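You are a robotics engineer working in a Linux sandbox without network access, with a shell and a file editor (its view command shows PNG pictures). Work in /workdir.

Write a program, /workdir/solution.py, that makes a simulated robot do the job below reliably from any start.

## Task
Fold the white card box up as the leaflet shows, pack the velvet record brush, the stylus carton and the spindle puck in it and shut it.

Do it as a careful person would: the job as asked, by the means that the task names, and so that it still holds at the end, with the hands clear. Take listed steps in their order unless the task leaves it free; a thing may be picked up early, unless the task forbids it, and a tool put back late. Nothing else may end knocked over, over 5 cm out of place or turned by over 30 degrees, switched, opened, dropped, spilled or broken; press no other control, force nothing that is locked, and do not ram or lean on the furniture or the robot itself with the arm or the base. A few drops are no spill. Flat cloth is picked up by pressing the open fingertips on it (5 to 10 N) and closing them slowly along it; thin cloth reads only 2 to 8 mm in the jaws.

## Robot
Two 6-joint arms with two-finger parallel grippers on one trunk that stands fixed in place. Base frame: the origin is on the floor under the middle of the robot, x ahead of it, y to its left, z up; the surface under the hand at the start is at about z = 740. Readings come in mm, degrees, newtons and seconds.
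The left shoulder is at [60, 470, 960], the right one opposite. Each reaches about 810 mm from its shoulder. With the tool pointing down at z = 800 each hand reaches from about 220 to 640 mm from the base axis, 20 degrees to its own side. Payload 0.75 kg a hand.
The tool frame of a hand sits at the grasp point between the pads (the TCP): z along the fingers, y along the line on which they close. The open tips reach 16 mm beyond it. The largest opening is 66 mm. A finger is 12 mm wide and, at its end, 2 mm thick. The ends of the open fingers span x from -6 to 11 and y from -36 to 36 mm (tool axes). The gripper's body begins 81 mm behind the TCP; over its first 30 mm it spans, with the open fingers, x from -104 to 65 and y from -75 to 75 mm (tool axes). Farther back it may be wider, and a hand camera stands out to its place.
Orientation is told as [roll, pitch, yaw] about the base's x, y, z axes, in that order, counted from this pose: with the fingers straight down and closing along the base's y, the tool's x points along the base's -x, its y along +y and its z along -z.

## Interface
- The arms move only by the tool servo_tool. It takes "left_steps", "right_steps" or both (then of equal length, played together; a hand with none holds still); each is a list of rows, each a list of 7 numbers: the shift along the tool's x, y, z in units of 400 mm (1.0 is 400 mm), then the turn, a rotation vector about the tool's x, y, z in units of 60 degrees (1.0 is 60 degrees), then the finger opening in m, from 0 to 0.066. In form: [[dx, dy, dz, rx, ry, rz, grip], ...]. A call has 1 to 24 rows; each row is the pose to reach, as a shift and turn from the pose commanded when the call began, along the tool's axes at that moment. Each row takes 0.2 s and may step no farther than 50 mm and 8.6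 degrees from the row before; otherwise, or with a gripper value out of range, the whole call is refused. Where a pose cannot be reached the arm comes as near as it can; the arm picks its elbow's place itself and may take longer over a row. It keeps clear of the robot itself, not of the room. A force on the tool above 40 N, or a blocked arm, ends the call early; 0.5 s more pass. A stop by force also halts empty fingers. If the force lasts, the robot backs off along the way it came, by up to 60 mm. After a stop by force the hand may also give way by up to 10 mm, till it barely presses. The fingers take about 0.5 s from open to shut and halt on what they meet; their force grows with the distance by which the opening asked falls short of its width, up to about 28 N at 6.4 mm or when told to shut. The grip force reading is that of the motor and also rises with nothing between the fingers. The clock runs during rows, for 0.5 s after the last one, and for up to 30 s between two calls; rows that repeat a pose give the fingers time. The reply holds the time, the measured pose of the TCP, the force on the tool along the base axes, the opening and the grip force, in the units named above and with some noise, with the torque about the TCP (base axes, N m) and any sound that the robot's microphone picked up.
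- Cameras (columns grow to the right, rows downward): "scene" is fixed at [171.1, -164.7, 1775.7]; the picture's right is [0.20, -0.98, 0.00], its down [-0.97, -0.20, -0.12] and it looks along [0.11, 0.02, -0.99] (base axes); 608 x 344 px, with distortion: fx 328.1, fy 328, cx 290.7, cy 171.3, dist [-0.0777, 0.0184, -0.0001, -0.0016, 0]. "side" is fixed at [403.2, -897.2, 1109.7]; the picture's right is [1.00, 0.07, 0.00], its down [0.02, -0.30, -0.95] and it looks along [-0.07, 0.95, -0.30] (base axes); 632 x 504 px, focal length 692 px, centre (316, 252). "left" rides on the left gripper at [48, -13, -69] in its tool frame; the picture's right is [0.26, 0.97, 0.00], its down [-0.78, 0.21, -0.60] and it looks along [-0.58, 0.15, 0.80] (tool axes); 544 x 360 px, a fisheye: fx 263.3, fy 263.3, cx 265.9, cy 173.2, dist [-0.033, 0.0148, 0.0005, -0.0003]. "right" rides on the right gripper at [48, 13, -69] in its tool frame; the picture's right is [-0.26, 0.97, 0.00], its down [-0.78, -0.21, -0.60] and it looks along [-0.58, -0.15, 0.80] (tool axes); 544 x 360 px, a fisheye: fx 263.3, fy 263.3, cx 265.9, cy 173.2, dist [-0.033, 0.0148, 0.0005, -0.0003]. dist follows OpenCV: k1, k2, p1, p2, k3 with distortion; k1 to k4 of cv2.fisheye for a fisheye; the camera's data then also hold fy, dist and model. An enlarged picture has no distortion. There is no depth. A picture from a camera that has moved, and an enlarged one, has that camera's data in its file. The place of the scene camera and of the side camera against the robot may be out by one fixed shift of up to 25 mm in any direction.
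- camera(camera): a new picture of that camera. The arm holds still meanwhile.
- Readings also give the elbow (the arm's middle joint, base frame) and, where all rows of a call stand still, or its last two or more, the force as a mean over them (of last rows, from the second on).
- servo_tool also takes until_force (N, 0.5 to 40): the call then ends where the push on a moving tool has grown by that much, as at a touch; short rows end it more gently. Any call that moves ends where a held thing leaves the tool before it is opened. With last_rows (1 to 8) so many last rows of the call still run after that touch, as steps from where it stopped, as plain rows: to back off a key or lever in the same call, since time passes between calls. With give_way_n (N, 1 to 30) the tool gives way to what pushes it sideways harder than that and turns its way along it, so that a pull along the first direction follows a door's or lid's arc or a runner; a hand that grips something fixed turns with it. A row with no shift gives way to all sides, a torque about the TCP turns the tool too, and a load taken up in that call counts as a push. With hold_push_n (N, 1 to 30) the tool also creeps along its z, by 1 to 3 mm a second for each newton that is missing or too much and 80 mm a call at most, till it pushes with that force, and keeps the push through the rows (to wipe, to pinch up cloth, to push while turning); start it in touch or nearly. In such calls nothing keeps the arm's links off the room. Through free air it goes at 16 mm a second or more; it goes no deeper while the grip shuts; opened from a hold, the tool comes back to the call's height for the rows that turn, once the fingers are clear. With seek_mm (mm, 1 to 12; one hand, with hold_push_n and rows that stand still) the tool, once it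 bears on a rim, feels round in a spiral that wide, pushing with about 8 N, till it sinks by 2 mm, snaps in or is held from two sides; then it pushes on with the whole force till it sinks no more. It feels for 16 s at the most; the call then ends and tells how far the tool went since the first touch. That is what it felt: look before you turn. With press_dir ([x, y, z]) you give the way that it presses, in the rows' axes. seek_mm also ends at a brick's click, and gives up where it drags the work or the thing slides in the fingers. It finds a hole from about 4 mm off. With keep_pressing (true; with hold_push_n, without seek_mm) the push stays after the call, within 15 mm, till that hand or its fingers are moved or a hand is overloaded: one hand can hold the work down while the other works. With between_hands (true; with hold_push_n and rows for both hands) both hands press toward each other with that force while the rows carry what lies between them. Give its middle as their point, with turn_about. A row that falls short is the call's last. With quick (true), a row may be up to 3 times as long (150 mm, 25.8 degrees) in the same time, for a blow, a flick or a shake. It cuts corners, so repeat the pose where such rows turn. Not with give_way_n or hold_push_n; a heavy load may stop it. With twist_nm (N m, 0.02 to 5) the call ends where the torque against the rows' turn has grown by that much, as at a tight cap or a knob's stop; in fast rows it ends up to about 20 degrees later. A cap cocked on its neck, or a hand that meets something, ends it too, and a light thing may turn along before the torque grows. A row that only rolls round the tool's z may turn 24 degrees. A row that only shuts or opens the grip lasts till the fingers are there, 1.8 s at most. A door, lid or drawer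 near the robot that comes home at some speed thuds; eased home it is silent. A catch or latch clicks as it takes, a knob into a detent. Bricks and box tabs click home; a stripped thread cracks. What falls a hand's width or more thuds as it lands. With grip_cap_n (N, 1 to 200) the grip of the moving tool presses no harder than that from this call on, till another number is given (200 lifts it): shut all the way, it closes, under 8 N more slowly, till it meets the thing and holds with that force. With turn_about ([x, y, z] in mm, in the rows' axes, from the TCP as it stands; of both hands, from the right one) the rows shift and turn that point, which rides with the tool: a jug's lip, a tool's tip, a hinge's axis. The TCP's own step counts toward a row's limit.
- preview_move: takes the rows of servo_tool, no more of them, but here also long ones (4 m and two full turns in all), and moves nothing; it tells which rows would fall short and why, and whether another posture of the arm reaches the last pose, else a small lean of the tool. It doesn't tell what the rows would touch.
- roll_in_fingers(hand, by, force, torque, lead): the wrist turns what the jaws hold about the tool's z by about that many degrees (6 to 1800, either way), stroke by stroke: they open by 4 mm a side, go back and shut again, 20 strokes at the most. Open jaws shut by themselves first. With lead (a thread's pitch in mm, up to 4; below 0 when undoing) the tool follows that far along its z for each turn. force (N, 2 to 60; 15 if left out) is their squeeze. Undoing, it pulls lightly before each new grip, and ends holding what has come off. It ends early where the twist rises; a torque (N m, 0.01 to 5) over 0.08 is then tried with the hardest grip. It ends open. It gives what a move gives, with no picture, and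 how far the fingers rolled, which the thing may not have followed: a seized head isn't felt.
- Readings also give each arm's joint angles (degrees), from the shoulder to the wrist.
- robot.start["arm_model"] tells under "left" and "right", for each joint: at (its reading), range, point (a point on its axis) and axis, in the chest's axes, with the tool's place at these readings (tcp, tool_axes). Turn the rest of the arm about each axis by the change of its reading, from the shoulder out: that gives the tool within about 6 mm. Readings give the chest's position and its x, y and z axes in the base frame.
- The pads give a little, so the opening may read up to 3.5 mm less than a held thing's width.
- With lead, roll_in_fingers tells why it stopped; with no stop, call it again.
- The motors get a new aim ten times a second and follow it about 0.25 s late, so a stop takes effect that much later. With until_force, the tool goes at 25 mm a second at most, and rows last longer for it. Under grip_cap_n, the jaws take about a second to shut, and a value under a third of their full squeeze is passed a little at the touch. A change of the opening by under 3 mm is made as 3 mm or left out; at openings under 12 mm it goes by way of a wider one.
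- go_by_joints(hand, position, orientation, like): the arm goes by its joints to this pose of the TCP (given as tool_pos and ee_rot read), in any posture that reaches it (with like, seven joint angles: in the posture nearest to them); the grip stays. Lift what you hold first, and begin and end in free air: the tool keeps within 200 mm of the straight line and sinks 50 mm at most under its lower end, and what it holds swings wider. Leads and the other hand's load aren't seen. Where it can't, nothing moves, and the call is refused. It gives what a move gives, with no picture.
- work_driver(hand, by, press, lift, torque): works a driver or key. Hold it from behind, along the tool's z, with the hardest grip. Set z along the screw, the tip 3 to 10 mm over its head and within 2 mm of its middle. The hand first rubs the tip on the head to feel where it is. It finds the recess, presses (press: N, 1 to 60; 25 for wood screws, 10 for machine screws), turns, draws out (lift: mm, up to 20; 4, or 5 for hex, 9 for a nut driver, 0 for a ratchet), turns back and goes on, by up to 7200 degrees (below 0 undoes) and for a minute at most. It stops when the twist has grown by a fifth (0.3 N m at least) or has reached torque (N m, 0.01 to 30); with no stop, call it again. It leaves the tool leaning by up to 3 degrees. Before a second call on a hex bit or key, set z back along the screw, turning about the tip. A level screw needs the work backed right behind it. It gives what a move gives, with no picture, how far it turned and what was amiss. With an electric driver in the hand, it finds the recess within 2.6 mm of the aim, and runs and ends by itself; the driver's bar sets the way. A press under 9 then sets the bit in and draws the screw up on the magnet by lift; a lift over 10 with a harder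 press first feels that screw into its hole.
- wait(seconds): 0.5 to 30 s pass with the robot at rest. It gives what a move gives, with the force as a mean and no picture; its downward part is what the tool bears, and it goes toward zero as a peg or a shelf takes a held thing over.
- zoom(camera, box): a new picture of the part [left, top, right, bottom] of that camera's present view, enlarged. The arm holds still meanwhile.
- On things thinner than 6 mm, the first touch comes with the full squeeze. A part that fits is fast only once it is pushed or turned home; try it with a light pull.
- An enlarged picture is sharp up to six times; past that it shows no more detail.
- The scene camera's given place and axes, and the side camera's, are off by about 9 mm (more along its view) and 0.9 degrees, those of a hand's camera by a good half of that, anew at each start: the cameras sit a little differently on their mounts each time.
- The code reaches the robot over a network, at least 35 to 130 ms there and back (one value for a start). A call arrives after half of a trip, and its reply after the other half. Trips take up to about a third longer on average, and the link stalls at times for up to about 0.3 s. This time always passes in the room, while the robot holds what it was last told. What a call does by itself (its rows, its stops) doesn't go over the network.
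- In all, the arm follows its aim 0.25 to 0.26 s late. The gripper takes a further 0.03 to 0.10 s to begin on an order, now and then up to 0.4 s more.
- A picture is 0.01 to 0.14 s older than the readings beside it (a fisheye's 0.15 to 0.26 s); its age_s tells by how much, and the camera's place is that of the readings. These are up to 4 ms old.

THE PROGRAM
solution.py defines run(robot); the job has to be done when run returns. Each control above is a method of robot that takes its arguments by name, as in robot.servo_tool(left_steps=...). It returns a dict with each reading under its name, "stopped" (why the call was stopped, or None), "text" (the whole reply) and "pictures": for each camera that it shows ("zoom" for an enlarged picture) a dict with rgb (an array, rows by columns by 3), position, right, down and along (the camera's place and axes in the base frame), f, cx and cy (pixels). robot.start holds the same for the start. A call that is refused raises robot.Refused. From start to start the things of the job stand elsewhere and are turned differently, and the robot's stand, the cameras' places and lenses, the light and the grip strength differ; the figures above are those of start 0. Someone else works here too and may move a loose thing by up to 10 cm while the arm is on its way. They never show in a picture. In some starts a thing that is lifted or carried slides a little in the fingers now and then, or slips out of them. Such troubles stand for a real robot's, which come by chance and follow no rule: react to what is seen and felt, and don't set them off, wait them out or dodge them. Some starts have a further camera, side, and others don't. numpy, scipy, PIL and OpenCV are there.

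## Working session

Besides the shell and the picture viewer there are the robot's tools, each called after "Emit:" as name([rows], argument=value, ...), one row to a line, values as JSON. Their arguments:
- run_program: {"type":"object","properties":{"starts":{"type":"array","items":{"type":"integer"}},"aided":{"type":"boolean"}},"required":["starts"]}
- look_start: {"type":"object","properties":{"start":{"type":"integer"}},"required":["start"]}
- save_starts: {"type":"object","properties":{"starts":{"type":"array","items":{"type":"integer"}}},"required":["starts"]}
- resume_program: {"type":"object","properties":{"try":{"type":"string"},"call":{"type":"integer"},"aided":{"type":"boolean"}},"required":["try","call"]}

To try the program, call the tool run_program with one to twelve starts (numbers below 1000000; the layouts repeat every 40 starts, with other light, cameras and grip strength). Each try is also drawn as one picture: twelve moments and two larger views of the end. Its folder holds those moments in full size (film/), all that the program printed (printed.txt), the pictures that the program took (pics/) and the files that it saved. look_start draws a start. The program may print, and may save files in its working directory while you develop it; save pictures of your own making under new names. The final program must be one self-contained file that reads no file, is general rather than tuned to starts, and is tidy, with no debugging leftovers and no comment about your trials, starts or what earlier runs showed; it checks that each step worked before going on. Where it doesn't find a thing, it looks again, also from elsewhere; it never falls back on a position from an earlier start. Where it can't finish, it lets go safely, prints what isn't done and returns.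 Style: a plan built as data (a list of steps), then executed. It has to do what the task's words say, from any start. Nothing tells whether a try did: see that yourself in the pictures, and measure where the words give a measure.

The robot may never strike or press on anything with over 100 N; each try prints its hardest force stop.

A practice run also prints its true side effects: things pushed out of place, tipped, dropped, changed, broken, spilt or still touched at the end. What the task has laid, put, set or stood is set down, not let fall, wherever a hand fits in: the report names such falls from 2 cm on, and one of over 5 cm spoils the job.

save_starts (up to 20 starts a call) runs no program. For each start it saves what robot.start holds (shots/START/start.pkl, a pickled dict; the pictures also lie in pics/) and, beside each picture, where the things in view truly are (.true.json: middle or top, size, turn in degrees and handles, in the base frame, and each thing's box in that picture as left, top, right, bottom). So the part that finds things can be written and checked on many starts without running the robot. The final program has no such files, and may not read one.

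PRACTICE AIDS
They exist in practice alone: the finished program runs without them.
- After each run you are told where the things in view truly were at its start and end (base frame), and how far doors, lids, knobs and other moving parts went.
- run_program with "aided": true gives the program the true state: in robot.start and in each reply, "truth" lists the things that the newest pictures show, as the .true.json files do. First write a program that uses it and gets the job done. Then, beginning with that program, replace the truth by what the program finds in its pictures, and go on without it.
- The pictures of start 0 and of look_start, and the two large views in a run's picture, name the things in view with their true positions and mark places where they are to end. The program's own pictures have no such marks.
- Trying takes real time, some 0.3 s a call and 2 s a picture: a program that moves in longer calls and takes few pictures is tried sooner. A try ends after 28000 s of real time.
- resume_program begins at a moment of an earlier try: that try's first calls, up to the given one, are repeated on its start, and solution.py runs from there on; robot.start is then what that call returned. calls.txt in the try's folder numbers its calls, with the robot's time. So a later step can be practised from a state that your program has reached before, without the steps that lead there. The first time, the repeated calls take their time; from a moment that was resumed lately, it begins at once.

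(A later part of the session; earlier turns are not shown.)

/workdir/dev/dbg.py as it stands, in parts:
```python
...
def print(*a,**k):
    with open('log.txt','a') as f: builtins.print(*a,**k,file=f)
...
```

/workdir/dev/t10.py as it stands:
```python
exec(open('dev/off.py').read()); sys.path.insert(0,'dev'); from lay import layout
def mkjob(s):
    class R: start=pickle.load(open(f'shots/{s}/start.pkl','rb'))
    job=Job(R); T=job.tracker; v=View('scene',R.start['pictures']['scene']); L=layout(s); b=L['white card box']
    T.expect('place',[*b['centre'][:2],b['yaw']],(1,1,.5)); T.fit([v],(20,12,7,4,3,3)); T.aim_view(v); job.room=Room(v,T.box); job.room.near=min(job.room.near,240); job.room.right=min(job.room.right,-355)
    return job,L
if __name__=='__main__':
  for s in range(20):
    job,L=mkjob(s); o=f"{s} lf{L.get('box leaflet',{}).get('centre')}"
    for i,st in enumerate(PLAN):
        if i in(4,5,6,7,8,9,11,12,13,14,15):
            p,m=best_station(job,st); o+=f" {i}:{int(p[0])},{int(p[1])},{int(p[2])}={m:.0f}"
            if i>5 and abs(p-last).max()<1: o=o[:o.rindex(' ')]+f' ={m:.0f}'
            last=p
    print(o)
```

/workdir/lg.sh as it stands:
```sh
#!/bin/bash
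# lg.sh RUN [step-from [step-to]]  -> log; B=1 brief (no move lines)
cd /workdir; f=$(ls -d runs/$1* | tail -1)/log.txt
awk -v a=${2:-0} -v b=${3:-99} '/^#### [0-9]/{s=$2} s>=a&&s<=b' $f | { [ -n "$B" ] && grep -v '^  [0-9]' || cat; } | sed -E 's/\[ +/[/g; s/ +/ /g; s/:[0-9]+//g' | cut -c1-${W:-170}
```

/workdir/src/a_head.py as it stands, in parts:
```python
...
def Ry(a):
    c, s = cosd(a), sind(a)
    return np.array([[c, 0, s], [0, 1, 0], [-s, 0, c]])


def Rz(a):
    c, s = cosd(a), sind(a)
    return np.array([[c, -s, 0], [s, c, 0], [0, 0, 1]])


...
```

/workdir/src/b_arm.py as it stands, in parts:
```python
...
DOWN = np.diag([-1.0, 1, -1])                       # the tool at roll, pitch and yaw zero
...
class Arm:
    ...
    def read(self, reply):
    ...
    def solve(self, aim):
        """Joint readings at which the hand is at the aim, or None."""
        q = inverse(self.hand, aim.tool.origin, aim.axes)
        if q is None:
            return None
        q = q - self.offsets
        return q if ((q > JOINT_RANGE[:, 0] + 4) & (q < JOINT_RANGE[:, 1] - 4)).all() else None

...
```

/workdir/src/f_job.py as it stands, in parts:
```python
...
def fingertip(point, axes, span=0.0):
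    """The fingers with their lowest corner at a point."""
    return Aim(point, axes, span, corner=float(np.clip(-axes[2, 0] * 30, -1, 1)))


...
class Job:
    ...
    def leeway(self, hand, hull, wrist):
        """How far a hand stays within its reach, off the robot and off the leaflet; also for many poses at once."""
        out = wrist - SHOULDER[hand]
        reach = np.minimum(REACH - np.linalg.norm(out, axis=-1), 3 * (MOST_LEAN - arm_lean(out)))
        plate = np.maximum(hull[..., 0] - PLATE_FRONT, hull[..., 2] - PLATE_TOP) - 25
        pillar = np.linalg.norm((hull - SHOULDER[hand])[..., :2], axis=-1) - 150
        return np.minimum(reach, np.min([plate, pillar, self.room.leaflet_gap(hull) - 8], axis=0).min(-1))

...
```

Emit:
run_program(starts=[49,52,58,89,85,95,80,81], aided=true)

```text
start 49: the program ran to its end; ended at 1595 s after 706 calls; force stops 0; side effects: none; picture: runs/089_start49/film.png
truly, at the start (base frame, mm): white card box middle [270.0, 11.0, 741.0], turned -1.0 degrees; velvet record brush middle [241.0, -269.0, 750.0], turned 113.0 degrees; white card box inside top [270.0, 13.0, 743.0], turned -1.0 degrees; stylus carton middle [418.0, -182.0, 749.0], turned -77.0 degrees; spindle puck middle [356.0, -360.0, 748.0], turned -156.0 degrees; white card box right side middle [383.0, 10.0, 741.0], turned to -0.0 degrees (shut 90.0, open 0.0); white card box right back ear middle [384.0, 117.0, 741.0], turned to 0.0 degrees (shut 90.0, open 0.0); white card box right front ear middle [381.0, -98.0, 741.0], turned to -0.0 degrees (shut 90.0, open 0.0); white card box back wall middle [271.0, 120.0, 741.0], turned to -0.0 degrees (shut 90.0, open 0.0); white card box front wall middle [268.0, -97.0, 741.0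], turned to -0.0 degrees (shut 90.0, open 0.0); white card box wall top middle [268.0, -127.0, 741.0], turned to -0.0 degrees (shut 90.0, open 0.0); white card box inner wall middle [267.0, -156.0, 741.0], turned to -0.0 degrees (shut 90.0, open 0.0); white card box left side middle [156.0, 13.0, 741.0], turned to -0.0 degrees (shut 90.0, open 0.0); white card box right lid wing middle [375.0, 225.0, 741.0], turned to 0.0 degrees (shut 90.0, open 0.0); white card box lid middle [272.0, 223.0, 741.0], turned to 0.0 degrees (shut 90.0, open 0.0); white card box left back ear middle [158.0, 120.0, 741.0], turned to 0.0 degrees (shut 90.0, open 0.0)
truly, at the end (base frame, mm): white card box middle [402.0, -2.0, 741.0], turned -3.0 degrees; velvet record brush middle [226.0, -428.0, 750.0], turned 99.0 degrees; white card box inside top [403.0, -1.0, 743.0], turned -3.0 degrees; stylus carton middle [513.0, -301.0, 749.0], turned -90.0 degrees; spindle puck middle [356.0, -360.0, 748.0], turned -156.0 degrees; white card box lid flap middle [409.0, 131.0, 944.0], turned to 55.7 degrees (shut 90.0, open 0.0); white card box lid middle [409.0, 132.0, 853.0], turned to 35.5 degrees (shut 90.0, open 0.0); white card box left lid wing middle [329.0, 117.0, 860.0], turned to 97.9 degrees (shut 90.0, open 0.0); white card box right lid wing middle [490.0, 108.0, 861.0], turned to 90.3 degrees (shut 90.0, open 0.0); white card box left front ear middle [341.0, -78.0, 768.0], turned to 89.6 degrees (shut 90.0, open 0.0); white card box wall top middle [399.0, -81.0, 795.0], turned to 86.3 degrees (shut 90.0, open 0.0); white card box front wall middle [398.0, -84.0, 768.0], turned to 89.5 degrees (shut 90.0, open 0.0); white card box inner wall middle [399.0, -77.0, 769.0],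 turned to 92.9 degrees (shut 90.0, open 0.0); white card box back wall middle [408.0, 99.0, 760.0], turned to 43.7 degrees (shut 90.0, open 0.0); white card box right front ear middle [456.0, -83.0, 768.0], turned to 89.6 degrees (shut 90.0, open 0.0); white card box left back ear middle [349.0, 78.0, 768.0], turned to 92.4 degrees (shut 90.0, open 0.0)
truly, parts that move: white card box right side turns from 90 (shut) to 0 (open) degrees: -0 at the start, -0 to 156.5 on the way, 90 at the end; white card box right back ear turns from 90 (shut) to 0 (open) degrees: 0 at the start, -66 to 167.3 on the way, 92.4 at the end; white card box right front ear turns from 90 (shut) to 0 (open) degrees: -0 at the start, -66.1 to 158 on the way, 89.6 at the end; white card box back wall turns from 90 (shut) to 0 (open) degrees: -0 at the start, -0.1 to 90.5 on the way, 43.7 at the end; white card box front wall turns from 90 (shut) to 0 (open) degrees: -0 at the start, -0.1 to 90.5 on the way, 89.5 at the end; white card box wall top turns from 90 (shut) to 0 (open) degrees: -0 at the start, -0.2 to 97.3 on the way, 86.3 at the end; white card box inner wall turns from 90 (shut) to 0 (open) degrees: -0 at the start, -0 to 110 on the way, 92.9 at the end; white card box left side turns from 90 (shut) to 0 (open) degrees: -0 at the start, -0 to 153.5 on the way, 90 at the end

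start 52: the program ran to its end; ended at 1501 s after 662 calls; force stops 0; side effects: none; picture: runs/089_start52/film.png
truly, at the start (base frame, mm): white card box middle [309.0, 153.0, 741.0], turned -18.0 degrees; velvet record brush middle [485.0, 9.0, 750.0], turned 16.0 degrees; white card box inside top [310.0, 154.0, 743.0], turned -18.0 degrees; stylus carton middle [310.0, -146.0, 749.0], turned -72.0 degrees; spindle puck middle [459.0, -60.0, 748.0], turned 5.0 degrees; patching spool middle [346.0, -690.0, 767.0], turned -90.0 degrees; notions tin middle [476.0, -670.0, 757.0], turned -90.0 degrees; white card box back wall middle [342.0, 256.0, 741.0], turned to -0.0 degrees (shut 90.0, open 0.0); white card box right back ear middle [450.0, 221.0, 741.0], turned to 0.0 degrees (shut 90.0, open 0.0); white card box right side middle [417.0, 118.0, 741.0], turned to -0.0 degrees (shut 90.0, open 0.0); white card box lid middle [374.0, 354.0, 741.0], turned to 0.0 degrees (shut 90.0, open 0.0); white card box left back ear middle [234.0, 290.0, 741.0], turned to 0.0 degrees (shut 90.0, open 0.0); white card box right lid wing middle [472.0, 326.0, 741.0], turned to 0.0 degrees (shut 90.0, open 0.0); white card box left side middle [201.0, 187.0, 741.0], turned to -0.0 degrees (shut 90.0, open 0.0); white card box front wall middle [276.0, 50.0, 741.0], turned to -0.0 degrees (shut 90.0, open 0.0); white card box right front ear middle [384.0, 16.0, 741.0], turned to -0.0 degrees (shut 90.0, open 0.0)
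truly, at the end (base frame, mm): white card box middle [407.0, -2.0, 741.0], turned -2.0 degrees; velvet record brush middle [401.0, 12.0, 753.0], turned -2.0 degrees; white card box inside top [407.0, 0.0, 743.0], turned -2.0 degrees; stylus carton middle [374.0, -40.0, 752.0], turned 88.0 degrees; spindle puck middle [435.0, -39.0, 751.0], turned 100.0 degrees; patching spool middle [346.0, -690.0, 767.0], turned -90.0 degrees; notions tin middle [476.0, -670.0, 757.0], turned -90.0 degrees; white card box wall top middle [405.0, -80.0, 795.0], turned to 86.4 degrees (shut 90.0, open 0.0); white card box left back ear middle [353.0, 79.0, 768.0], turned to 89.5 degrees (shut 90.0, open 0.0); white card box back wall middle [410.0, 81.0, 768.0], turned to 87.6 degrees (shut 90.0, open 0.0); white card box front wall middle [404.0, -83.0, 768.0], turned to 89.5 degrees (shut 90.0, open 0.0); box leaflet middle [660.0, 194.0, 873.0], turned -87.0 degrees; white card box inner wall middle [405.0, -76.0, 769.0], turned to 92.8 degrees (shut 90.0, open 0.0); white card box lid flap middle [405.0, -72.0, 773.0], turned to 87.4 degrees (shut 90.0, open 0.0); white card box right front ear middle [462.0, -82.0, 768.0], turned to 89.6 degrees (shut 90.0, open 0.0); white card box right back ear middle [467.0, 75.0, 768.0], turned to 89.5 degrees (shut 90.0, open 0.0)
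truly, parts that move: white card box back wall turns from 90 (shut) to 0 (open) degrees: -0 at the start, -0.1 to 90.5 on the way, 87.6 at the end; white card box right back ear turns from 90 (shut) to 0 (open) degrees: 0 at the start, -69 to 167.4 on the way, 89.5 at the end; white card box right side turns from 90 (shut) to 0 (open) degrees: -0 at the start, -0 to 157.5 on the way, 90.1 at the end; white card box lid turns from 90 (shut) to 0 (open) degrees: 0 at the start, -0.1 to 92.3 on the way, 92.3 at the end; white card box left back ear turns from 90 (shut) to 0 (open) degrees: 0 at the start, -67.9 to 167.2 on the way, 89.5 at the end; white card box right lid wing turns from 90 (shut) to 0 (open) degrees: 0 at the start, 0 to 154.5 on the way, 91.6 at the end; white card box left side turns from 90 (shut) to 0 (open) degrees: -0 at the start, -0 to 157.1 on the way, 90.1 at the end; white card box front wall turns from 90 (shut) to 0 (open) degrees: -0 at the start, -0.1 to 90.5 on the way, 89.5 at the end

start 58: the program ran to its end; ended at 1544 s after 693 calls; force stops 0; side effects: none; picture: runs/089_start58/film.png
truly, at the start (base frame, mm): white card box middle [325.0, 135.0, 741.0], turned 30.0 degrees; velvet record brush middle [458.0, -178.0, 750.0], turned -114.0 degrees; white card box inside top [324.0, 136.0, 743.0], turned 30.0 degrees; stylus carton middle [475.0, -79.0, 749.0], turned -38.0 degrees; spindle puck middle [260.0, -153.0, 748.0], turned -174.0 degrees; white card box front wall middle [378.0, 41.0, 741.0], turned to -0.0 degrees (shut 90.0, open 0.0); white card box right side middle [423.0, 191.0, 741.0], turned to -0.0 degrees (shut 90.0, open 0.0); white card box left side middle [226.0,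 79.0, 741.0], turned to -0.0 degrees (shut 90.0, open 0.0); white card box back wall middle [271.0, 229.0, 741.0], turned to -0.0 degrees (shut 90.0, open 0.0); white card box wall top middle [393.0, 15.0, 741.0], turned to -0.0 degrees (shut 90.0, open 0.0); white card box inner wall middle [408.0, -11.0, 741.0], turned to -0.0 degrees (shut 90.0, open 0.0); white card box right front ear middle [476.0, 98.0, 741.0], turned to -0.0 degrees (shut 90.0, open 0.0); white card box left front ear middle [280.0, -15.0, 741.0], turned to -0.0 degrees (shut 90.0, open 0.0); white card box right back ear middle [369.0, 284.0, 741.0], turned to 0.0 degrees (shut 90.0, open 0.0); white card box left back ear middle [173.0, 172.0, 741.0], turned to 0.0 degrees (shut 90.0, open 0.0); white card box lid middle [220.0, 318.0, 741.0], turned to -0.0 degrees (shut 90.0, open 0.0)
truly, at the end (base frame, mm): white card box middle [410.0, 1.0, 741.0], turned 0.0 degrees; velvet record brush middle [401.0, 18.0, 753.0], turned 179.0 degrees; white card box inside top [410.0, 2.0, 743.0], turned 0.0 degrees; stylus carton middle [379.0, -34.0, 752.0], turned -90.0 degrees; spindle puck middle [438.0, -35.0, 751.0], turned 96.0 degrees; white card box wall top middle [410.0, -78.0, 795.0], turned to 90.5 degrees (shut 90.0, open 0.0); white card box left back ear middle [353.0, 79.0, 768.0], turned to 89.5 degrees (shut 90.0, open 0.0); white card box back wall middle [411.0, 83.0, 768.0], turned to 87.6 degrees (shut 90.0, open 0.0); white card box left front ear middle [353.0, -78.0, 768.0], turned to 89.6 degrees (shut 90.0, open 0.0); white card box front wall middle [410.0, -81.0, 768.0], turned to 89.5 degrees (shut 90.0, open 0.0); patching spool middle [296.0, -790.0, 767.0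], turned -90.0 degrees; box leaflet middle [651.0, 180.0, 873.0], turned -90.0 degrees; notions tin middle [426.0, -770.0, 757.0], turned -90.0 degrees; white card box inner wall middle [410.0, -74.0, 768.0], turned to 88.7 degrees (shut 90.0, open 0.0); white card box lid flap middle [410.0, -70.0, 772.0], turned to 87.3 degrees (shut 90.0, open 0.0); white card box right back ear middle [468.0, 79.0, 768.0], turned to 89.5 degrees (shut 90.0, open 0.0)
truly, parts that move: white card box front wall turns from 90 (shut) to 0 (open) degrees: -0 at the start, -0.1 to 90.6 on the way, 89.5 at the end; white card box right side turns from 90 (shut) to 0 (open) degrees: -0 at the start, -0 to 157.8 on the way, 90 at the end; white card box left side turns from 90 (shut) to 0 (open) degrees: -0 at the start, -0 to 154.1 on the way, 90.1 at the end; white card box back wall turns from 90 (shut) to 0 (open) degrees: -0 at the start, -1 to 90.5 on the way, 87.6 at the end; white card box wall top turns from 90 (shut) to 0 (open) degrees: -0 at the start, -0.1 to 98 on the way, 90.5 at the end; white card box inner wall turns from 90 (shut) to 0 (open) degrees: -0 at the start, -0 to 110 on the way, 88.7 at the end; white card box right front ear turns from 90 (shut) to 0 (open) degrees: -0 at the start, -70.3 to 159.7 on the way, 89.6 at the end; white card box left front ear turns from 90 (shut) to 0 (open) degrees: -0 at the start, -59.7 to 161.6 on the way, 89.6 at the end

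start 89: the program ran to its end; ended at 1572 s after 698 calls; force stops 0; side effects: none; picture: runs/089_start89/film.png
truly, at the start (base frame, mm): white card box middle [270.0, 11.0, 741.0], turned -1.0 degrees; velvet record brush middle [241.0, -269.0, 750.0], turned 113.0 degrees; white card box inside top [270.0, 13.0, 743.0], turned -1.0 degrees; stylus carton middle [418.0, -182.0, 749.0], turned -77.0 degrees; spindle puck middle [356.0, -360.0, 748.0], turned -156.0 degrees; white card box right side middle [383.0, 10.0, 741.0], turned to -0.0 degrees (shut 90.0, open 0.0); white card box front wall middle [268.0, -97.0, 741.0], turned to -0.0 degrees (shut 90.0, open 0.0); white card box back wall middle [271.0, 120.0, 741.0], turned to -0.0 degrees (shut 90.0, open 0.0); white card box wall top middle [268.0, -127.0, 741.0], turned to -0.0 degrees (shut 90.0, open 0.0); white card box right front ear middle [381.0, -98.0, 741.0], turned to -0.0 degrees (shut 90.0, open 0.0); white card box left side middle [156.0, 13.0, 741.0], turned to -0.0 degrees (shut 90.0, open 0.0); white card box right back ear middle [384.0, 117.0, 741.0], turned to 0.0 degrees (shut 90.0, open 0.0); white card box inner wall middle [267.0, -156.0, 741.0], turned to -0.0 degrees (shut 90.0, open 0.0); white card box left front ear middle [155.0, -95.0, 741.0], turned to -0.0 degrees (shut 90.0, open 0.0); white card box left back ear middle [158.0, 120.0, 741.0], turned to 0.0 degrees (shut 90.0, open 0.0); white card box lid middle [272.0, 223.0, 741.0], turned to 0.0 degrees (shut 90.0, open 0.0)
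truly, at the end (base frame, mm): white card box middle [412.0, 3.0, 741.0], turned 0.0 degrees; velvet record brush middle [233.0, -452.0, 750.0], turned 88.0 degrees; white card box inside top [412.0, 4.0, 743.0], turned 0.0 degrees; stylus carton middle [515.0, -266.0, 749.0], turned -90.0 degrees; spindle puck middle [356.0, -360.0, 748.0], turned -156.0 degrees; white card box lid flap middle [411.0, 135.0, 943.0], turned to 58.2 degrees (shut 90.0, open 0.0); white card box wall top middle [412.0, -76.0, 795.0], turned to 82.8 degrees (shut 90.0, open 0.0); white card box lid middle [411.0, 137.0, 854.0], turned to 35.2 degrees (shut 90.0, open 0.0); white card box front wall middle [412.0, -79.0, 768.0], turned to 89.5 degrees (shut 90.0, open 0.0); white card box inner wall middle [412.0, -72.0, 769.0], turned to 96.4 degrees (shut 90.0, open 0.0); white card box right front ear middle [470.0, -75.0, 768.0], turned to 89.6 degrees (shut 90.0, open 0.0); white card box right lid wing middle [491.0, 118.0, 861.0], turned to 95.6 degrees (shut 90.0, open 0.0); white card box left lid wing middle [330.0, 117.0, 861.0], turned to 92.5 degrees (shut 90.0, open 0.0); white card box left side middle [325.0, 2.0, 768.0], turned to 89.9 degrees (shut 90.0, open 0.0); white card box right side middle [499.0, 3.0, 768.0], turned to 89.9 degrees (shut 90.0, open 0.0); white card box back wall middle [411.0, 104.0, 760.0], turned to 43.9 degrees (shut 90.0, open 0.0)
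truly, parts that move: white card box right side turns from 90 (shut) to 0 (open) degrees: -0 at the start, -0 to 157.7 on the way, 89.9 at the end; white card box front wall turns from 90 (shut) to 0 (open) degrees: -0 at the start, -0.1 to 90.9 on the way, 89.5 at the end; white card box back wall turns from 90 (shut) to 0 (open) degrees: -0 at the start, -0.1 to 90.5 on the way, 43.9 at the end; white card box wall top turns from 90 (shut) to 0 (open) degrees: -0 at the start, -0.1 to 97 on the way, 82.8 at the end; white card box right front ear turns from 90 (shut) to 0 (open) degrees: -0 at the start, -69.3 to 160.1 on the way, 89.6 at the end; white card box left side turns from 90 (shut) to 0 (open) degrees: -0 at the start, -0 to 157.5 on the way, 89.9 at the end; white card box right back ear turns from 90 (shut) to 0 (open) degrees: 0 at the start, -69.3 to 167.3 on the way, 92.5 at the end; white card box inner wall turns from 90 (shut) to 0 (open) degrees: -0 at the start, -0 to 110.5 on the way, 96.4 at the end

start 85: the program ran to its end; ended at 1721 s after 758 calls; force stops 0; side effects: none; picture: runs/089_start85/film.png
truly, at the start (base frame, mm): white card box middle [405.0, 69.0, 741.0], turned -21.0 degrees; velvet record brush middle [603.0, -36.0, 750.0], turned 124.0 degrees; white card box inside top [405.0, 70.0, 743.0], turned -21.0 degrees; stylus carton middle [493.0, -256.0, 749.0], turned -10.0 degrees; spindle puck middle [437.0, -193.0, 748.0], turned -76.0 degrees; white card box inner wall middle [343.0, -87.0, 741.0], turned to -0.0 degrees (shut 90.0, open 0.0); white card box wall top middle [354.0, -60.0, 741.0], turned to -0.0 degrees (shut 90.0, open 0.0); white card box right front ear middle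 [470.0, -73.0, 741.0], turned to -0.0 degrees (shut 90.0, open 0.0); white card box front wall middle [365.0, -32.0, 741.0], turned to -0.0 degrees (shut 90.0, open 0.0); white card box left side middle [299.0, 110.0, 741.0], turned to -0.0 degrees (shut 90.0, open 0.0); white card box left front ear middle [260.0, 10.0, 741.0], turned to -0.0 degrees (shut 90.0, open 0.0); white card box left back ear middle [339.0, 210.0, 741.0], turned to 0.0 degrees (shut 90.0, open 0.0); white card box right side middle [510.0, 27.0, 741.0], turned to -0.0 degrees (shut 90.0, open 0.0); white card box back wall middle [444.0, 169.0, 741.0], turned to -0.0 degrees (shut 90.0, open 0.0); white card box left lid wing middle [388.0, 306.0, 741.0], turned to 0.0 degrees (shut 90.0, open 0.0); white card box right back ear middle [549.0, 127.0, 741.0], turned to 0.0 degrees (shut 90.0, open 0.0)
truly, at the end (base frame, mm): white card box middle [405.0, -1.0, 741.0], turned -1.0 degrees; velvet record brush middle [381.0, 14.0, 753.0], turned 179.0 degrees; white card box inside top [405.0, 1.0, 743.0], turned -1.0 degrees; stylus carton middle [369.0, -40.0, 752.0], turned -91.0 degrees; spindle puck middle [429.0, -42.0, 751.0], turned -170.0 degrees; white card box wall top middle [403.0, -79.0, 795.0], turned to 80.6 degrees (shut 90.0, open 0.0); white card box left back ear middle [349.0, 79.0, 768.0], turned to 89.5 degrees (shut 90.0, open 0.0); white card box back wall middle [406.0, 82.0, 768.0], turned to 87.6 degrees (shut 90.0, open 0.0); white card box left front ear middle [346.0, -78.0, 768.0], turned to 89.6 degrees (shut 90.0, open 0.0); white card box front wall middle [403.0, -83.0, 768.0], turned to 89.5 degrees (shut 90.0, open 0.0); patching spool middle [396.0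, -790.0, 767.0], turned -90.0 degrees; white card box inner wall middle [403.0, -76.0, 769.0], turned to 98.5 degrees (shut 90.0, open 0.0); white card box lid flap middle [403.0, -71.0, 773.0], turned to 87.5 degrees (shut 90.0, open 0.0); white card box right back ear middle [463.0, 76.0, 768.0], turned to 89.5 degrees (shut 90.0, open 0.0); white card box right front ear middle [460.0, -80.0, 768.0], turned to 89.6 degrees (shut 90.0, open 0.0)
truly, parts that move: white card box inner wall turns from 90 (shut) to 0 (open) degrees: -0 at the start, -0 to 109.4 on the way, 98.5 at the end; white card box wall top turns from 90 (shut) to 0 (open) degrees: -0 at the start, -0.1 to 97.9 on the way, 80.6 at the end; white card box right front ear turns from 90 (shut) to 0 (open) degrees: -0 at the start, -72.8 to 158.8 on the way, 89.6 at the end; white card box front wall turns from 90 (shut) to 0 (open) degrees: -0 at the start, -0.1 to 90.5 on the way, 89.5 at the end; white card box left side turns from 90 (shut) to 0 (open) degrees: -0 at the start, -0 to 159.4 on the way, 90.2 at the end; white card box left front ear turns from 90 (shut) to 0 (open) degrees: -0 at the start, -73.7 to 161.6 on the way, 89.6 at the end; white card box left back ear turns from 90 (shut) to 0 (open) degrees: 0 at the start, -73.7 to 167.9 on the way, 89.5 at the end; white card box right side turns from 90 (shut) to 0 (open) degrees: -0 at the start, -0 to 158.7 on the way, 90.1 at the end

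start 95: the program ran to its end; ended at 2041 s after 791 calls; force stops 0; side effects: none; picture: runs/089_start95/film.png
truly, at the start (base frame, mm): white card box middle [410.0, 167.0, 741.0], turned -19.0 degrees; velvet record brush middle [597.0, -169.0, 750.0], turned 117.0 degrees; white card box inside top [410.0, 168.0, 743.0], turned -19.0 degrees; stylus carton middle [402.0, -95.0, 749.0], turned -61.0 degrees; spindle puck middle [516.0, -56.0, 748.0], turned 7.0 degrees; white card box inner wall middle [356.0, 8.0, 741.0], turned to -0.0 degrees (shut 90.0, open 0.0); white card box wall top middle [366.0, 36.0, 741.0], turned to -0.0 degrees (shut 90.0, open 0.0); white card box left front ear middle [268.0, 101.0, 741.0], turned to -0.0 degrees (shut 90.0, open 0.0); white card box front wall middle [375.0, 64.0, 741.0], turned to -0.0 degrees (shut 90.0, open 0.0); white card box left side middle [303.0, 203.0, 741.0], turned to -0.0 degrees (shut 90.0, open 0.0); white card box right front ear middle [483.0, 29.0, 741.0], turned to -0.0 degrees (shut 90.0, open 0.0); white card box left back ear middle [337.0, 305.0, 741.0], turned to 0.0 degrees (shut 90.0, open 0.0); white card box back wall middle [445.0, 269.0, 741.0], turned to -0.0 degrees (shut 90.0, open 0.0); white card box right side middle [517.0, 131.0, 741.0], turned to -0.0 degrees (shut 90.0, open 0.0); white card box right back ear middle [551.0, 232.0, 741.0], turned to 0.0 degrees (shut 90.0, open 0.0)
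truly, at the end (base frame, mm): white card box middle [390.0, -8.0, 741.0], turned 0.0 degrees; velvet record brush middle [384.0, 7.0, 753.0], turned -180.0 degrees; white card box inside top [390.0, -6.0, 743.0], turned 0.0 degrees; stylus carton middle [363.0, -40.0, 752.0], turned -90.0 degrees; spindle puck middle [422.0, -41.0, 751.0], turned -80.0 degrees; white card box lid flap middle [391.0, 133.0, 943.0], turned to 52.9 degrees (shut 90.0, open 0.0); white card box wall top middle [390.0, -86.0, 795.0], turned to 80.8 degrees (shut 90.0, open 0.0); white card box lid middle [391.0, 130.0, 852.0], turned to 34.4 degrees (shut 90.0, open 0.0); white card box front wall middle [390.0, -90.0, 768.0], turned to 89.5 degrees (shut 90.0, open 0.0); white card box inner wall middle [390.0, -83.0, 769.0], turned to 98.4 degrees (shut 90.0, open 0.0); white card box left front ear middle [333.0, -86.0, 768.0], turned to 89.6 degrees (shut 90.0, open 0.0); white card box right front ear middle [447.0, -87.0, 768.0], turned to 89.6 degrees (shut 90.0, open 0.0); white card box right lid wing middle [471.0, 111.0, 860.0], turned to 93.8 degrees (shut 90.0, open 0.0); white card box left lid wing middle [310.0, 111.0, 860.0], turned to 94.7 degrees (shut 90.0, open 0.0); white card box left side middle [304.0, -8.0, 768.0], turned to 90.0 degrees (shut 90.0, open 0.0); white card box back wall middle [391.0, 93.0, 760.0], turned to 42.5 degrees (shut 90.0, open 0.0)
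truly, parts that move: white card box inner wall turns from 90 (shut) to 0 (open) degrees: -0 at the start, -0 to 109.9 on the way, 98.4 at the end; white card box wall top turns from 90 (shut) to 0 (open) degrees: -0 at the start, -0.1 to 96.2 on the way, 80.8 at the end; white card box left front ear turns from 90 (shut) to 0 (open) degrees: -0 at the start, -51.9 to 156.1 on the way, 89.6 at the end; white card box front wall turns from 90 (shut) to 0 (open) degrees: -0 at the start, -0.1 to 90.5 on the way, 89.5 at the end; white card box left side turns from 90 (shut) to 0 (open) degrees: -0 at the start, -0 to 152.8 on the way, 90 at the end; white card box right front ear turns from 90 (shut) to 0 (open) degrees: -0 at the start, -67.2 to 161.6 on the way, 89.6 at the end; white card box left back ear turns from 90 (shut) to 0 (open) degrees: 0 at the start, -51.8 to 167.4 on the way, 92.8 at the end; white card box back wall turns from 90 (shut) to 0 (open) degrees: -0 at the start, -0.1 to 90.6 on the way, 42.5 at the end

start 80: the program ran to its end; ended at 1592 s after 720 calls; force stops 0; side effects: none; picture: runs/089_start80/film.png
truly, at the start (base frame, mm): white card box middle [299.0, -28.0, 741.0], turned 4.0 degrees; velvet record brush middle [555.0, -329.0, 750.0], turned -96.0 degrees; white card box inside top [299.0, -26.0, 743.0], turned 4.0 degrees; stylus carton middle [414.0, -326.0, 749.0], turned -95.0 degrees; spindle puck middle [236.0, -306.0, 748.0], turned -141.0 degrees; white card box back wall middle [292.0, 80.0, 741.0], turned to -0.0 degrees (shut 90.0, open 0.0); white card box left side middle [186.0, -35.0, 741.0], turned to -0.0 degrees (shut 90.0, open 0.0); white card box front wall middle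 [306.0, -136.0, 741.0], turned to -0.0 degrees (shut 90.0, open 0.0); white card box right side middle [412.0, -21.0, 741.0], turned to -0.0 degrees (shut 90.0, open 0.0); white card box left back ear middle [180.0, 72.0, 741.0], turned to 0.0 degrees (shut 90.0, open 0.0); white card box wall top middle [308.0, -166.0, 741.0], turned to -0.0 degrees (shut 90.0, open 0.0); white card box right back ear middle [405.0, 86.0, 741.0], turned to 0.0 degrees (shut 90.0, open 0.0); white card box left front ear middle [193.0, -142.0, 741.0], turned to -0.0 degrees (shut 90.0, open 0.0); white card box right front ear middle [419.0, -128.0, 741.0], turned to -0.0 degrees (shut 90.0, open 0.0); white card box inner wall middle [310.0, -195.0, 741.0], turned to -0.0 degrees (shut 90.0, open 0.0); white card box lid middle [286.0, 183.0, 741.0], turned to 0.0 degrees (shut 90.0, open 0.0)
truly, at the end (base frame, mm): white card box middle [398.0, -13.0, 741.0], turned -1.0 degrees; velvet record brush middle [400.0, 2.0, 753.0], turned -1.0 degrees; white card box inside top [398.0, -12.0, 743.0], turned -1.0 degrees; stylus carton middle [367.0, -50.0, 752.0], turned -91.0 degrees; spindle puck middle [427.0, -47.0, 751.0], turned -99.0 degrees; white card box wall top middle [396.0, -92.0, 795.0], turned to 82.8 degrees (shut 90.0, open 0.0); white card box left front ear middle [339.0, -90.0, 768.0], turned to 89.6 degrees (shut 90.0, open 0.0); white card box front wall middle [396.0, -95.0, 768.0], turned to 89.5 degrees (shut 90.0, open 0.0); white card box inner wall middle [397.0, -88.0, 769.0], turned to 96.3 degrees (shut 90.0, open 0.0); white card box lid flap middle [397.0, -84.0, 775.0], turned to 88.2 degrees (shut 90.0, open 0.0); white card box right front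 ear middle [453.0, -93.0, 768.0], turned to 89.6 degrees (shut 90.0, open 0.0); white card box left back ear middle [343.0, 66.0, 768.0], turned to 89.5 degrees (shut 90.0, open 0.0); white card box back wall middle [400.0, 69.0, 768.0], turned to 87.5 degrees (shut 90.0, open 0.0)
truly, parts that move: white card box back wall turns from 90 (shut) to 0 (open) degrees: -0 at the start, -1.5 to 90.6 on the way, 87.5 at the end; white card box left side turns from 90 (shut) to 0 (open) degrees: -0 at the start, -0 to 158.8 on the way, 90.4 at the end; white card box front wall turns from 90 (shut) to 0 (open) degrees: -0 at the start, -0.1 to 90.6 on the way, 89.5 at the end; white card box right side turns from 90 (shut) to 0 (open) degrees: -0 at the start, -0 to 157.7 on the way, 90.4 at the end; white card box left back ear turns from 90 (shut) to 0 (open) degrees: 0 at the start, -71.5 to 168.7 on the way, 89.5 at the end; white card box wall top turns from 90 (shut) to 0 (open) degrees: -0 at the start, -0.1 to 98.1 on the way, 82.8 at the end; white card box right back ear turns from 90 (shut) to 0 (open) degrees: 0 at the start, -68.3 to 171.9 on the way, 89.5 at the end; white card box left front ear turns from 90 (shut) to 0 (open) degrees: -0 at the start, -71.5 to 160 on the way, 89.6 at the end

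start 81: the program ran to its end; ended at 1645 s after 722 calls; force stops 0; side effects: none; picture: runs/089_start81/film.png
truly, at the start (base frame, mm): white card box middle [451.0, 249.0, 741.0], turned 34.0 degrees; velvet record brush middle [427.0, -64.0, 750.0], turned -132.0 degrees; white card box inside top [450.0, 251.0, 743.0], turned 34.0 degrees; stylus carton middle [568.0, -51.0, 749.0], turned -42.0 degrees; spindle puck middle [404.0, -223.0, 748.0], turned -91.0 degrees; white card box left side middle [356.0, 187.0, 741.0], turned to -0.0 degrees (shut 90.0, open 0.0); white card box left front ear middle [416.0, 97.0, 741.0], turned to -0.0 degrees (shut 90.0, open 0.0); white card box left back ear middle [297.0, 276.0, 741.0], turned to 0.0 degrees (shut 90.0, open 0.0); white card box front wall middle [510.0, 159.0, 741.0], turned to -0.0 degrees (shut 90.0, open 0.0); white card box back wall middle [391.0, 339.0, 741.0], turned to -0.0 degrees (shut 90.0, open 0.0); white card box wall top middle [527.0, 134.0, 741.0], turned to -0.0 degrees (shut 90.0, open 0.0); white card box inner wall middle [543.0, 110.0, 741.0], turned to -0.0 degrees (shut 90.0, open 0.0); white card box right side middle [545.0, 312.0, 741.0], turned to -0.0 degrees (shut 90.0, open 0.0); white card box left lid wing middle [246.0, 371.0, 741.0], turned to 0.0 degrees (shut 90.0, open 0.0); white card box right front ear middle [604.0, 222.0, 741.0], turned to -0.0 degrees (shut 90.0, open 0.0); white card box right back ear middle [485.0, 401.0, 741.0], turned to 0.0 degrees (shut 90.0, open 0.0)
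truly, at the end (base frame, mm): white card box middle [411.0, -3.0, 741.0], turned -2.0 degrees; velvet record brush middle [393.0, 14.0, 753.0], turned -3.0 degrees; white card box inside top [411.0, -1.0, 743.0], turned -2.0 degrees; stylus carton middle [380.0, -34.0, 752.0], turned -93.0 degrees; spindle puck middle [439.0, -38.0, 751.0], turned 161.0 degrees; patching spool middle [396.0, -690.0, 767.0], turned -90.0 degrees; notions tin middle [526.0, -670.0, 757.0], turned -90.0 degrees; white card box wall top middle [408.0, -81.0, 795.0], turned to 82.0 degrees (shut 90.0, open 0.0); white card box left back ear middle [356.0, 78.0, 768.0], turned to 89.5 degrees (shut 90.0, open 0.0); white card box left front ear middle [351.0, -79.0, 768.0], turned to 89.6 degrees (shut 90.0, open 0.0); white card box front wall middle [408.0, -84.0, 768.0], turned to 89.5 degrees (shut 90.0, open 0.0); white card box back wall middle [414.0, 80.0, 768.0], turned to 87.6 degrees (shut 90.0, open 0.0); white card box inner wall middle [408.0, -77.0, 769.0], turned to 97.2 degrees (shut 90.0, open 0.0); white card box lid flap middle [408.0, -73.0, 773.0], turned to 87.6 degrees (shut 90.0, open 0.0); white card box right front ear middle [465.0, -83.0, 768.0], turned to 89.6 degrees (shut 90.0, open 0.0); white card box right back ear middle [471.0, 74.0, 768.0], turned to 89.5 degrees (shut 90.0, open 0.0)
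truly, parts that move: white card box left side turns from 90 (shut) to 0 (open) degrees: -0 at the start, -0 to 157.6 on the way, 90.1 at the end; white card box left front ear turns from 90 (shut) to 0 (open) degrees: -0 at the start, -67.7 to 157.6 on the way, 89.6 at the end; white card box left back ear turns from 90 (shut) to 0 (open) degrees: 0 at the start, -67.6 to 166.9 on the way, 89.5 at the end; white card box front wall turns from 90 (shut) to 0 (open) degrees: -0 at the start, -0.1 to 90.6 on the way, 89.5 at the end; white card box back wall turns from 90 (shut) to 0 (open) degrees: -0 at the start, -0.1 to 90.5 on the way, 87.6 at the end; white card box wall top turns from 90 (shut) to 0 (open) degrees: -0 at the start, -0.1 to 97.5 on the way, 82 at the end; white card box inner wall turns from 90 (shut) to 0 (open) degrees: -0 at the start, -0 to 110.9 on the way, 97.2 at the end; white card box right side turns from 90 (shut) to 0 (open) degrees: -0 at the start, -0 to 156.9 on the way, 90.2 at the end
```

```bash
cd /workdir; python3 dev/sm.py 089 2>&1 | cut -c1-260; ./lg.sh 089_start49 3 3 | grep -v '^ ' | cut -c1-190;  ./lg.sh 089_start49 16 16 | grep -v '^ ' | cut -c1-190 | head -40
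```

```text
===== runs/089_start49
3@62 g:brush,0,-15,0 g:carton,0,0,0 | 4@98 slide 35>12 65>30 95>50 137>42 140>84 153>92 | 5@189 slide 37>13 65>30 94>48 137>70 152>91 | 6@264 slide 92>45 158>87 | 7@306 92>45 157>87 | 8@329 92>45 167>93 | 9@353 94>46 168>93 | 10@376 25/9>6/0 36/3>13/-0 | 11@40
===== runs/089_start52
3@53 g:carton,0,0,0 g:puck,0,0,0 g:brush,0,0,-24 | 4@103 slide 37>13 66>30 93>46 137>70 155>92 | 5@180 slide 37>13 67>31 97>48 138>71 154>92 | 6@252 slide 93>46 160>88 | 7@290 93>46 157>87 | 8@313 91>45 167>93 | 9@336 92>45 167>93 | 10@359 26/8>7/-0 35/8>13/0 
===== runs/089_start58
3@55 g:brush,0,0,0 g:puck,0,0,8 g:carton,0,0,0 | 4@104 slide 35>13 65>31 95>48 137>70 slip 158>92 | 5@179 slide slide 38>14 67>31 97>49 138>71 150>91 | 6@269 slide 97>48 160>88 | 7@306 96>47 162>89 | 8@329 94>46 167>92 | 9@352 94>46 168>93 | 10@375 24/11>6/0 3
===== runs/089_start80
3@57 g:carton,0,0,0 g:puck,180,0,-16 | 4@93 slide 39>14 65>30 89>43 141>84 slip 158>93 | 5@177 slide 38>14 67>33 99>49 137>70 144>88 159>95 | 6@266 slide 96>47 160>88 | 7@307 93>45 160>88 | 8@332 93>46 166>92 172>99 | 9@362 93>46 169>93 | 10@385 24/11>6/0 32/9
===== runs/089_start81
3@54 g:puck,0,0,0 g:brush,0,0,0 g:carton,90,0,-24 | 4@102 slide slide 36>13 65>30 93>45 136>69 153>92 | 5@186 slide 37>13 66>31 104>51 137>71 143>85 156>94 | 6@272 slide 94>46 158>88 | 7@311 93>46 158>88 | 8@334 96>47 167>93 | 9@357 94>46 167>93 | 10@380 26/9>
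===== runs/089_start85
3@58 g:puck,0,0,0 g:brush,0,15,0 | 4@110 slide 33>11 60>27 89>44 140>84 slip 159>93 | 5@189 slide 36>13 63>29 90>45 slip 136>80 slip 154>90 slip 159>95 | 6@290 g:carton,0,0,0 slide 93>46 159>88 | 7@346 95>46 162>89 | 8@369 94>46 168>93 | 9@392 93>46 168>93 | 1
===== runs/089_start89
2@37 <40 weak 78/109> | 3@60 g:brush,0,-15,0 g:carton,0,0,0 | 4@96 slide 35>13 67>31 slip 96>50 138>44 139>84 154>93 | 5@188 slide 37>14 66>31 slip 93>46 136>69 145>89 slide 155>93 | 6@295 slide 95>47 160>88 | 7@332 95>47 159>88 | 8@355 96>47 167>93 | 9@378 95
===== runs/089_start95
3@54 g:brush,0,15,0 g:carton,0,0,0 g:puck,45,0,-16 | 4@106 slide 35>14 68>32 98>48 137>41 114>35 104>51 138>42 slide <233 FAIL 313/348> 141>85 [RSest41] {the box is not seen where it should be} 156>92 | 5@254 39>14 68>32 98>48 137>70 149>91 | 6@312 slide 89>44
#### 3 make room for folding call 62 t=197.1
* 73 take_stock<do s ok 230/235 at [269. 13.5 -0.1] d[-1. 2.5 0.9]
+ 73 take_stock<do s brush (array([243.6, -268.7, -66.2]), np.float64(0.0), array([2.6, 0.3, 0.8]))
+ 73 take_stock<do s carton (array([420.6, -179.1, -76. ]), np.float64(0.0), array([2.6, 2.9, 1. ]))
+ 73 take_stock<do s puck (array([359. , -358.5, 0. ]), np.float64(0.0), array([3. , 1.5, -24. ]))
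> grip velvet record brush 0 -15 0 [243.6 -268.7 -66.2] -> [270. -345. -90.] 0.0s
+ 76 sight<pick_up r brush (array([239.6, -267.2, -66. ]), np.float64(0.0), array([-1.4, 1.8, 1. ]))
+ 86 sight<set_down r brush (array([272. , -346.5, -90. ]), np.float64(0.0), array([-1. , 1.5, 1. ]))
> grip stylus carton 0 0 0 [420.6 -179.1 -76. ] -> [510. -300. -90.] 0.0s
+ 88 sight<pick_up r carton (array([417.1, -182.2, -76. ]), np.float64(0.0), array([-0.9, -0.2, 1. ]))
+ 98 sight<set_down r carton (array([510.5, -300.5, -90. ]), np.float64(0.0), array([-2.5, 0.5, 0. ]))
#### 16 pack the velvet record brush call 606 t=1378.9
* 610 look<do l+r ok 231/268 at [399.6 -1.1 -2.6] d[-2.4 0.9 0.4] WT=80(+6~0.2) IW=100(-7~0.2)
> grip velvet record brush 0 -8 0 [272. -346.5 -90. ] -> [270. -345. -90.] 0.0s
+ 613 sight<pick_up r brush (array([270. , -346.5, -90. ]), np.float64(0.0), array([-3. , 1.5, 1. ]))
+ 623 sight<set_down r brush (array([270.5, -343.5, -90. ]), np.float64(0.0), array([-3.5, 1.5, 0. ]))
* 628 look<look_again l+r ok 270/304 at [399.4 -1. -2.6] d[-2.6 1. 0.4] WT=80(+6~0.2) IW=100(-7~0.2)
* 630 look<do l+r ok 269/304 at [399.6 -1. -2.7] d[-2.4 1. 0.3] WT=80(+6~0.2) IW=100(-7~0.2)
> grip velvet record brush 0 -8 0 [270.5 -343.5 -90. ] -> [270. -345. -90.] 0.0s
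+ 633 sight<pick_up r brush (array([270.5, -344. , -90. ]), np.float64(0.0), array([-3.5, 1. , 0. ]))
+ 643 sight<set_down r brush (array([270. , -344.5, -90. ]), np.float64(0.0), array([-3. , 1.5, 0. ]))
* 648 look<look_again l+r ok 237/274 at [399.5 -1.1 -2.7] d[-2.5 0.9 0.3] WT=80(+6~0.2) IW=100(-7~0.2)
* 650 look<do l+r ok 235/272 at [399.5 -1. -2.7] d[-2.5 1. 0.3] WT=80(+6~0.2) IW=100(-7~0.2)
> grip velvet record brush 0 -8 0 [270. -344.5 -90. ] -> [270. -345. -90.] 0.0s
+ 653 sight<pick_up r brush (array([269.5, -345. , -90. ]), np.float64(0.0), array([-3.5, 1. , 0. ]))
+ 663 sight<set_down r brush (array([271.5, -346. , -90. ]), np.float64(0.0), array([-3.5, 2. , 1. ]))
* 668 look<look_again l+r ok 237/272 at [399.7 -1.2 -2.7] d[-2.3 0.8 0.3] WT=80(+6~0.2) IW=100(-7~0.2)
* 670 look<do l+r ok 237/272 at [399.7 -1.2 -2.6] d[-2.3 0.8 0.4] WT=80(+6~0.2) IW=100(-7~0.2)
> grip velvet record brush 0 -8 0 [271.5 -346. -90. ] -> [270. -345. -90.] 0.0s
+ 673 sight<pick_up r brush (array([271.7, -346.5, -91.2]), np.float64(0.0), array([-3.3, 1.5, -0.2]))
+ 683 sight<set_down r brush (array([271. , -343.5, -90. ]), np.float64(0.0), array([-3. , 1.5, 0. ]))
* 688 look<look_again l+r ok 238/272 at [399.5 -1.3 -2.7] d[-2.5 0.7 0.3] WT=80(+6~0.2) IW=100(-7~0.2)
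* 690 look<do l+r ok 234/272 at [399.5 -1.3 -2.7] d[-2.5 0.7 0.3] WT=80(+6~0.2) IW=100(-7~0.2)
> grip velvet record brush 0 -8 0 [271. -343.5 -90. ] -> [270. -345. -90.] 0.0s
+ 693 sight<pick_up r brush (array([271.5, -343.5, -90. ]), np.float64(0.0), array([-2.5, 1.5, 0. ]))
While trying to pack the velvet record brush: the fingers have missed the velvet record brush
* 701 look<look_again l+r ok 238/273 at [399.6 -1.1 -2.7] d[-2.4 0.9 0.3] WT=80(+6~0.2) IW=100(-7~0.2)
* 703 look<do l+r ok 236/272 at [399.7 -1.1 -2.7] d[-2.3 0.9 0.3] WT=80(+6~0.2) IW=100(-7~0.2)
> grip velvet record brush 0 -8 0 [271.5 -343.5 -90. ] -> [270. -345. -90.] 0.0s
+ 706 sight<pick_up r brush not seen
+ 706 sight<pick_up r brush (array([222.9, -428.4, -81.2]), np.float64(0.0), array([-3.1, -0.4, -0.2]))
While trying to pack the velvet record brush: the velvet record brush is out of reach
#### FAILED 16
```

```bash
cd /workdir && cat dev/t11.py | head -40; cat > dev/cp.py <<'E'
# load a checkpoint offline: job=load('089_start49',15)
exec(open('dev/off.py').read())
import io,zlib
def load(run,i):
    st=pickle.load(open(f'runs/{run}/cp_{i}.pkl','rb'))
    class Un(pickle.Unpickler):
        def persistent_load(s,k): return None if k=='robot' else globals()[k]
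    return Un(io.BytesIO(zlib.decompress(st['z']))).load()[0]
E
cat > dev/t26.py <<'E'
exec(open('dev/cp.py').read())
job=load('089_start49',15); it=job.items[0]; it.place=np.array([222.9,-428.4,-81.2]); print(job.room.near,job.room.right)
for lean in range(0,49,6):
    o=[]
    for h in range(0,360,30):
        a=fingertip(it.top, Rz(h) @ Ry(-lean) @ DOWN); q=job.arms['right'].solve(a)
        o.append(f"{job.leeway('right',a.hull,a.wrist):4.0f}{' ' if q is not None else 'x'}")
    print(lean,*o)
E
python3 dev/t26.py; ./lg.sh 089_start49 16 16 | tail -24 | cut -c1-170
```

```text
exec(open('dev/t10.py').read().split("if __name__")[0])
class Stop(Exception): pass
def fake_move(job,item,targets,level=0.0):
    try:
        g,t=choose_grip(job,item,targets,level,level>0); print('   ',item.name.split()[-1],item.place.round(),f'd={np.linalg.norm(item.place[:2]-SHOULDER["right"][:2]):.0f}',(g.turned,g.roll,g.pitch),'->',t.round()); item.place=t
    except Trouble as e: print('    FAIL',item.name,item.place,len(targets)); raise
def sight(job,item,aim): print('    drag aim',aim.point,aim.axes[:,2]); item.place=item.place+sys._getframe(1).f_locals['shift']; return False
move_item=fake_move
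for s in map(int,sys.argv[1:] or range(20)):
    job,L=mkjob(s); print(s,job.box.place.round(),'near',job.room.near,'right',job.room.right)
    for it in job.items: t=L[it.name]; it.place=np.array([*t['centre'][:2],t['yaw']],float)
    m=MakeRoom()
    for it in sorted(m.awkward(job),key=lambda i:i.place[1]): park(job,it,m.places(job))
207.0 -501.0
0  -51   -51   -45   -59   -60   -62  -114  -113   -59   -60   -58   -46 
6  -54   -54   -47   -60   -59   -62  -103  -103   -60   -59   -60   -48 
12  -61   -61   -53   -62   -55   -60   -86x  -86   -58   -56   -62   -52 
18  -67   -68   -61   -62   -50   -54   -68x  -68x  -53   -51   -63   -60 
24  -73   -73x  -69   -62   -45   -45   -49x  -50x  -45   -46   -63   -68 
30  -77x  -77x  -76   -60   -39   -37   -35x  -36x  -36   -40   -62   -75 
36  -81x  -81x  -82x  -62   -32   -27   -20x  -21x  -27   -34   -62   -82x
42  -83x  -83x  -87   -62x  -25   -15x   -5x   -5x  -16   -33   -63x  -87 
48  -85x  -85x  -92   -61x  -18    -3x   11x   10x  -11   -41   -63x  -92 
 681 set_down<move_item r [-115.5 -349.4 78.3] e [-1.8 -0.1 -1.7] F [0 1 -8] o40.3/0.1 
 682 travel<hover r [-103.7 -339. 83.1] e [-0.6 -0.1 -1.7] F [-6 -4 1] o65.9/0.1 
+ 683 sight<set_down r brush (array([271. , -343.5, -90. ]), np.float64(0.0), array([-3. , 1.5, 0. ]))
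 684 withdraw<recover r [-72.2 -336.4 99.7] e [-1.1 0.9 -0.3] F [0 0 -8] o65.9/0.0 
 686 travel<watch r [10.7 -270.5 149.7] e [-1.8 -0.8 -0.3] F [-7 -7 0] o65.9/0.1 
* 688 look<look_again l+r ok 238/272 at [399.5 -1.3 -2.7] d[-2.5 0.7 0.3] WT=80(+6~0.2) IW=100(-7~0.2)
* 690 look<do l+r ok 234/272 at [399.5 -1.3 -2.7] d[-2.5 0.7 0.3] WT=80(+6~0.2) IW=100(-7~0.2)
> grip velvet record brush 0 -8 0 [271. -343.5 -90. ] -> [270. -345. -90.] 0.0s
 692 travel<hover r [-101.7 -337.1 86.2] e [-0.2 0.2 1.4] F [7 4 -3] o65.9/0.1 
+ 693 sight<pick_up r brush (array([271.5, -343.5, -90. ]), np.float64(0.0), array([-2.5, 1.5, 0. ]))
 694 travel<pick_up r [-112.1 -347.8 29. ] e [-0.4 0.1 0. ] F [0 1 5] o50.0/0.1 brush=(226,-428,750,99,0)
 695 pick_up<move_item r [-111.8 -348.4 7. ] e [-0.1 -0.6 0. ] F [1 1 5] o50.0/0.1 
 696 pick_up<move_item r [-112.2 -348.4 5.4] e [-0.5 -0.6 -0.2] F [-1 -1 3] o0.0/12.3 
While trying to pack the velvet record brush: the fingers have missed the velvet record brush
 697 withdraw<recover r [-108. -349.8 98.8] e [-0.1 -1.6 -1.2] F [1 0 -8] o0.0/12.2 
 699 travel<watch r [12.2 -268.6 149. ] e [-0.5 1.1 -1. ] F [-7 -5 -1] o65.9/0.1 
* 701 look<look_again l+r ok 238/273 at [399.6 -1.1 -2.7] d[-2.4 0.9 0.3] WT=80(+6~0.2) IW=100(-7~0.2)
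* 703 look<do l+r ok 236/272 at [399.7 -1.1 -2.7] d[-2.3 0.9 0.3] WT=80(+6~0.2) IW=100(-7~0.2)
> grip velvet record brush 0 -8 0 [271.5 -343.5 -90. ] -> [270. -345. -90.] 0.0s
 705 travel<hover r [-102.7 -336.7 84.4] e [-1.3 0.8 -0.4] F [8 6 -3] o65.9/0.0 
+ 706 sight<pick_up r brush not seen
+ 706 sight<pick_up r brush (array([222.9, -428.4, -81.2]), np.float64(0.0), array([-3.1, -0.4, -0.2]))
While trying to pack the velvet record brush: the velvet record brush is out of reach
#### FAILED 16
```

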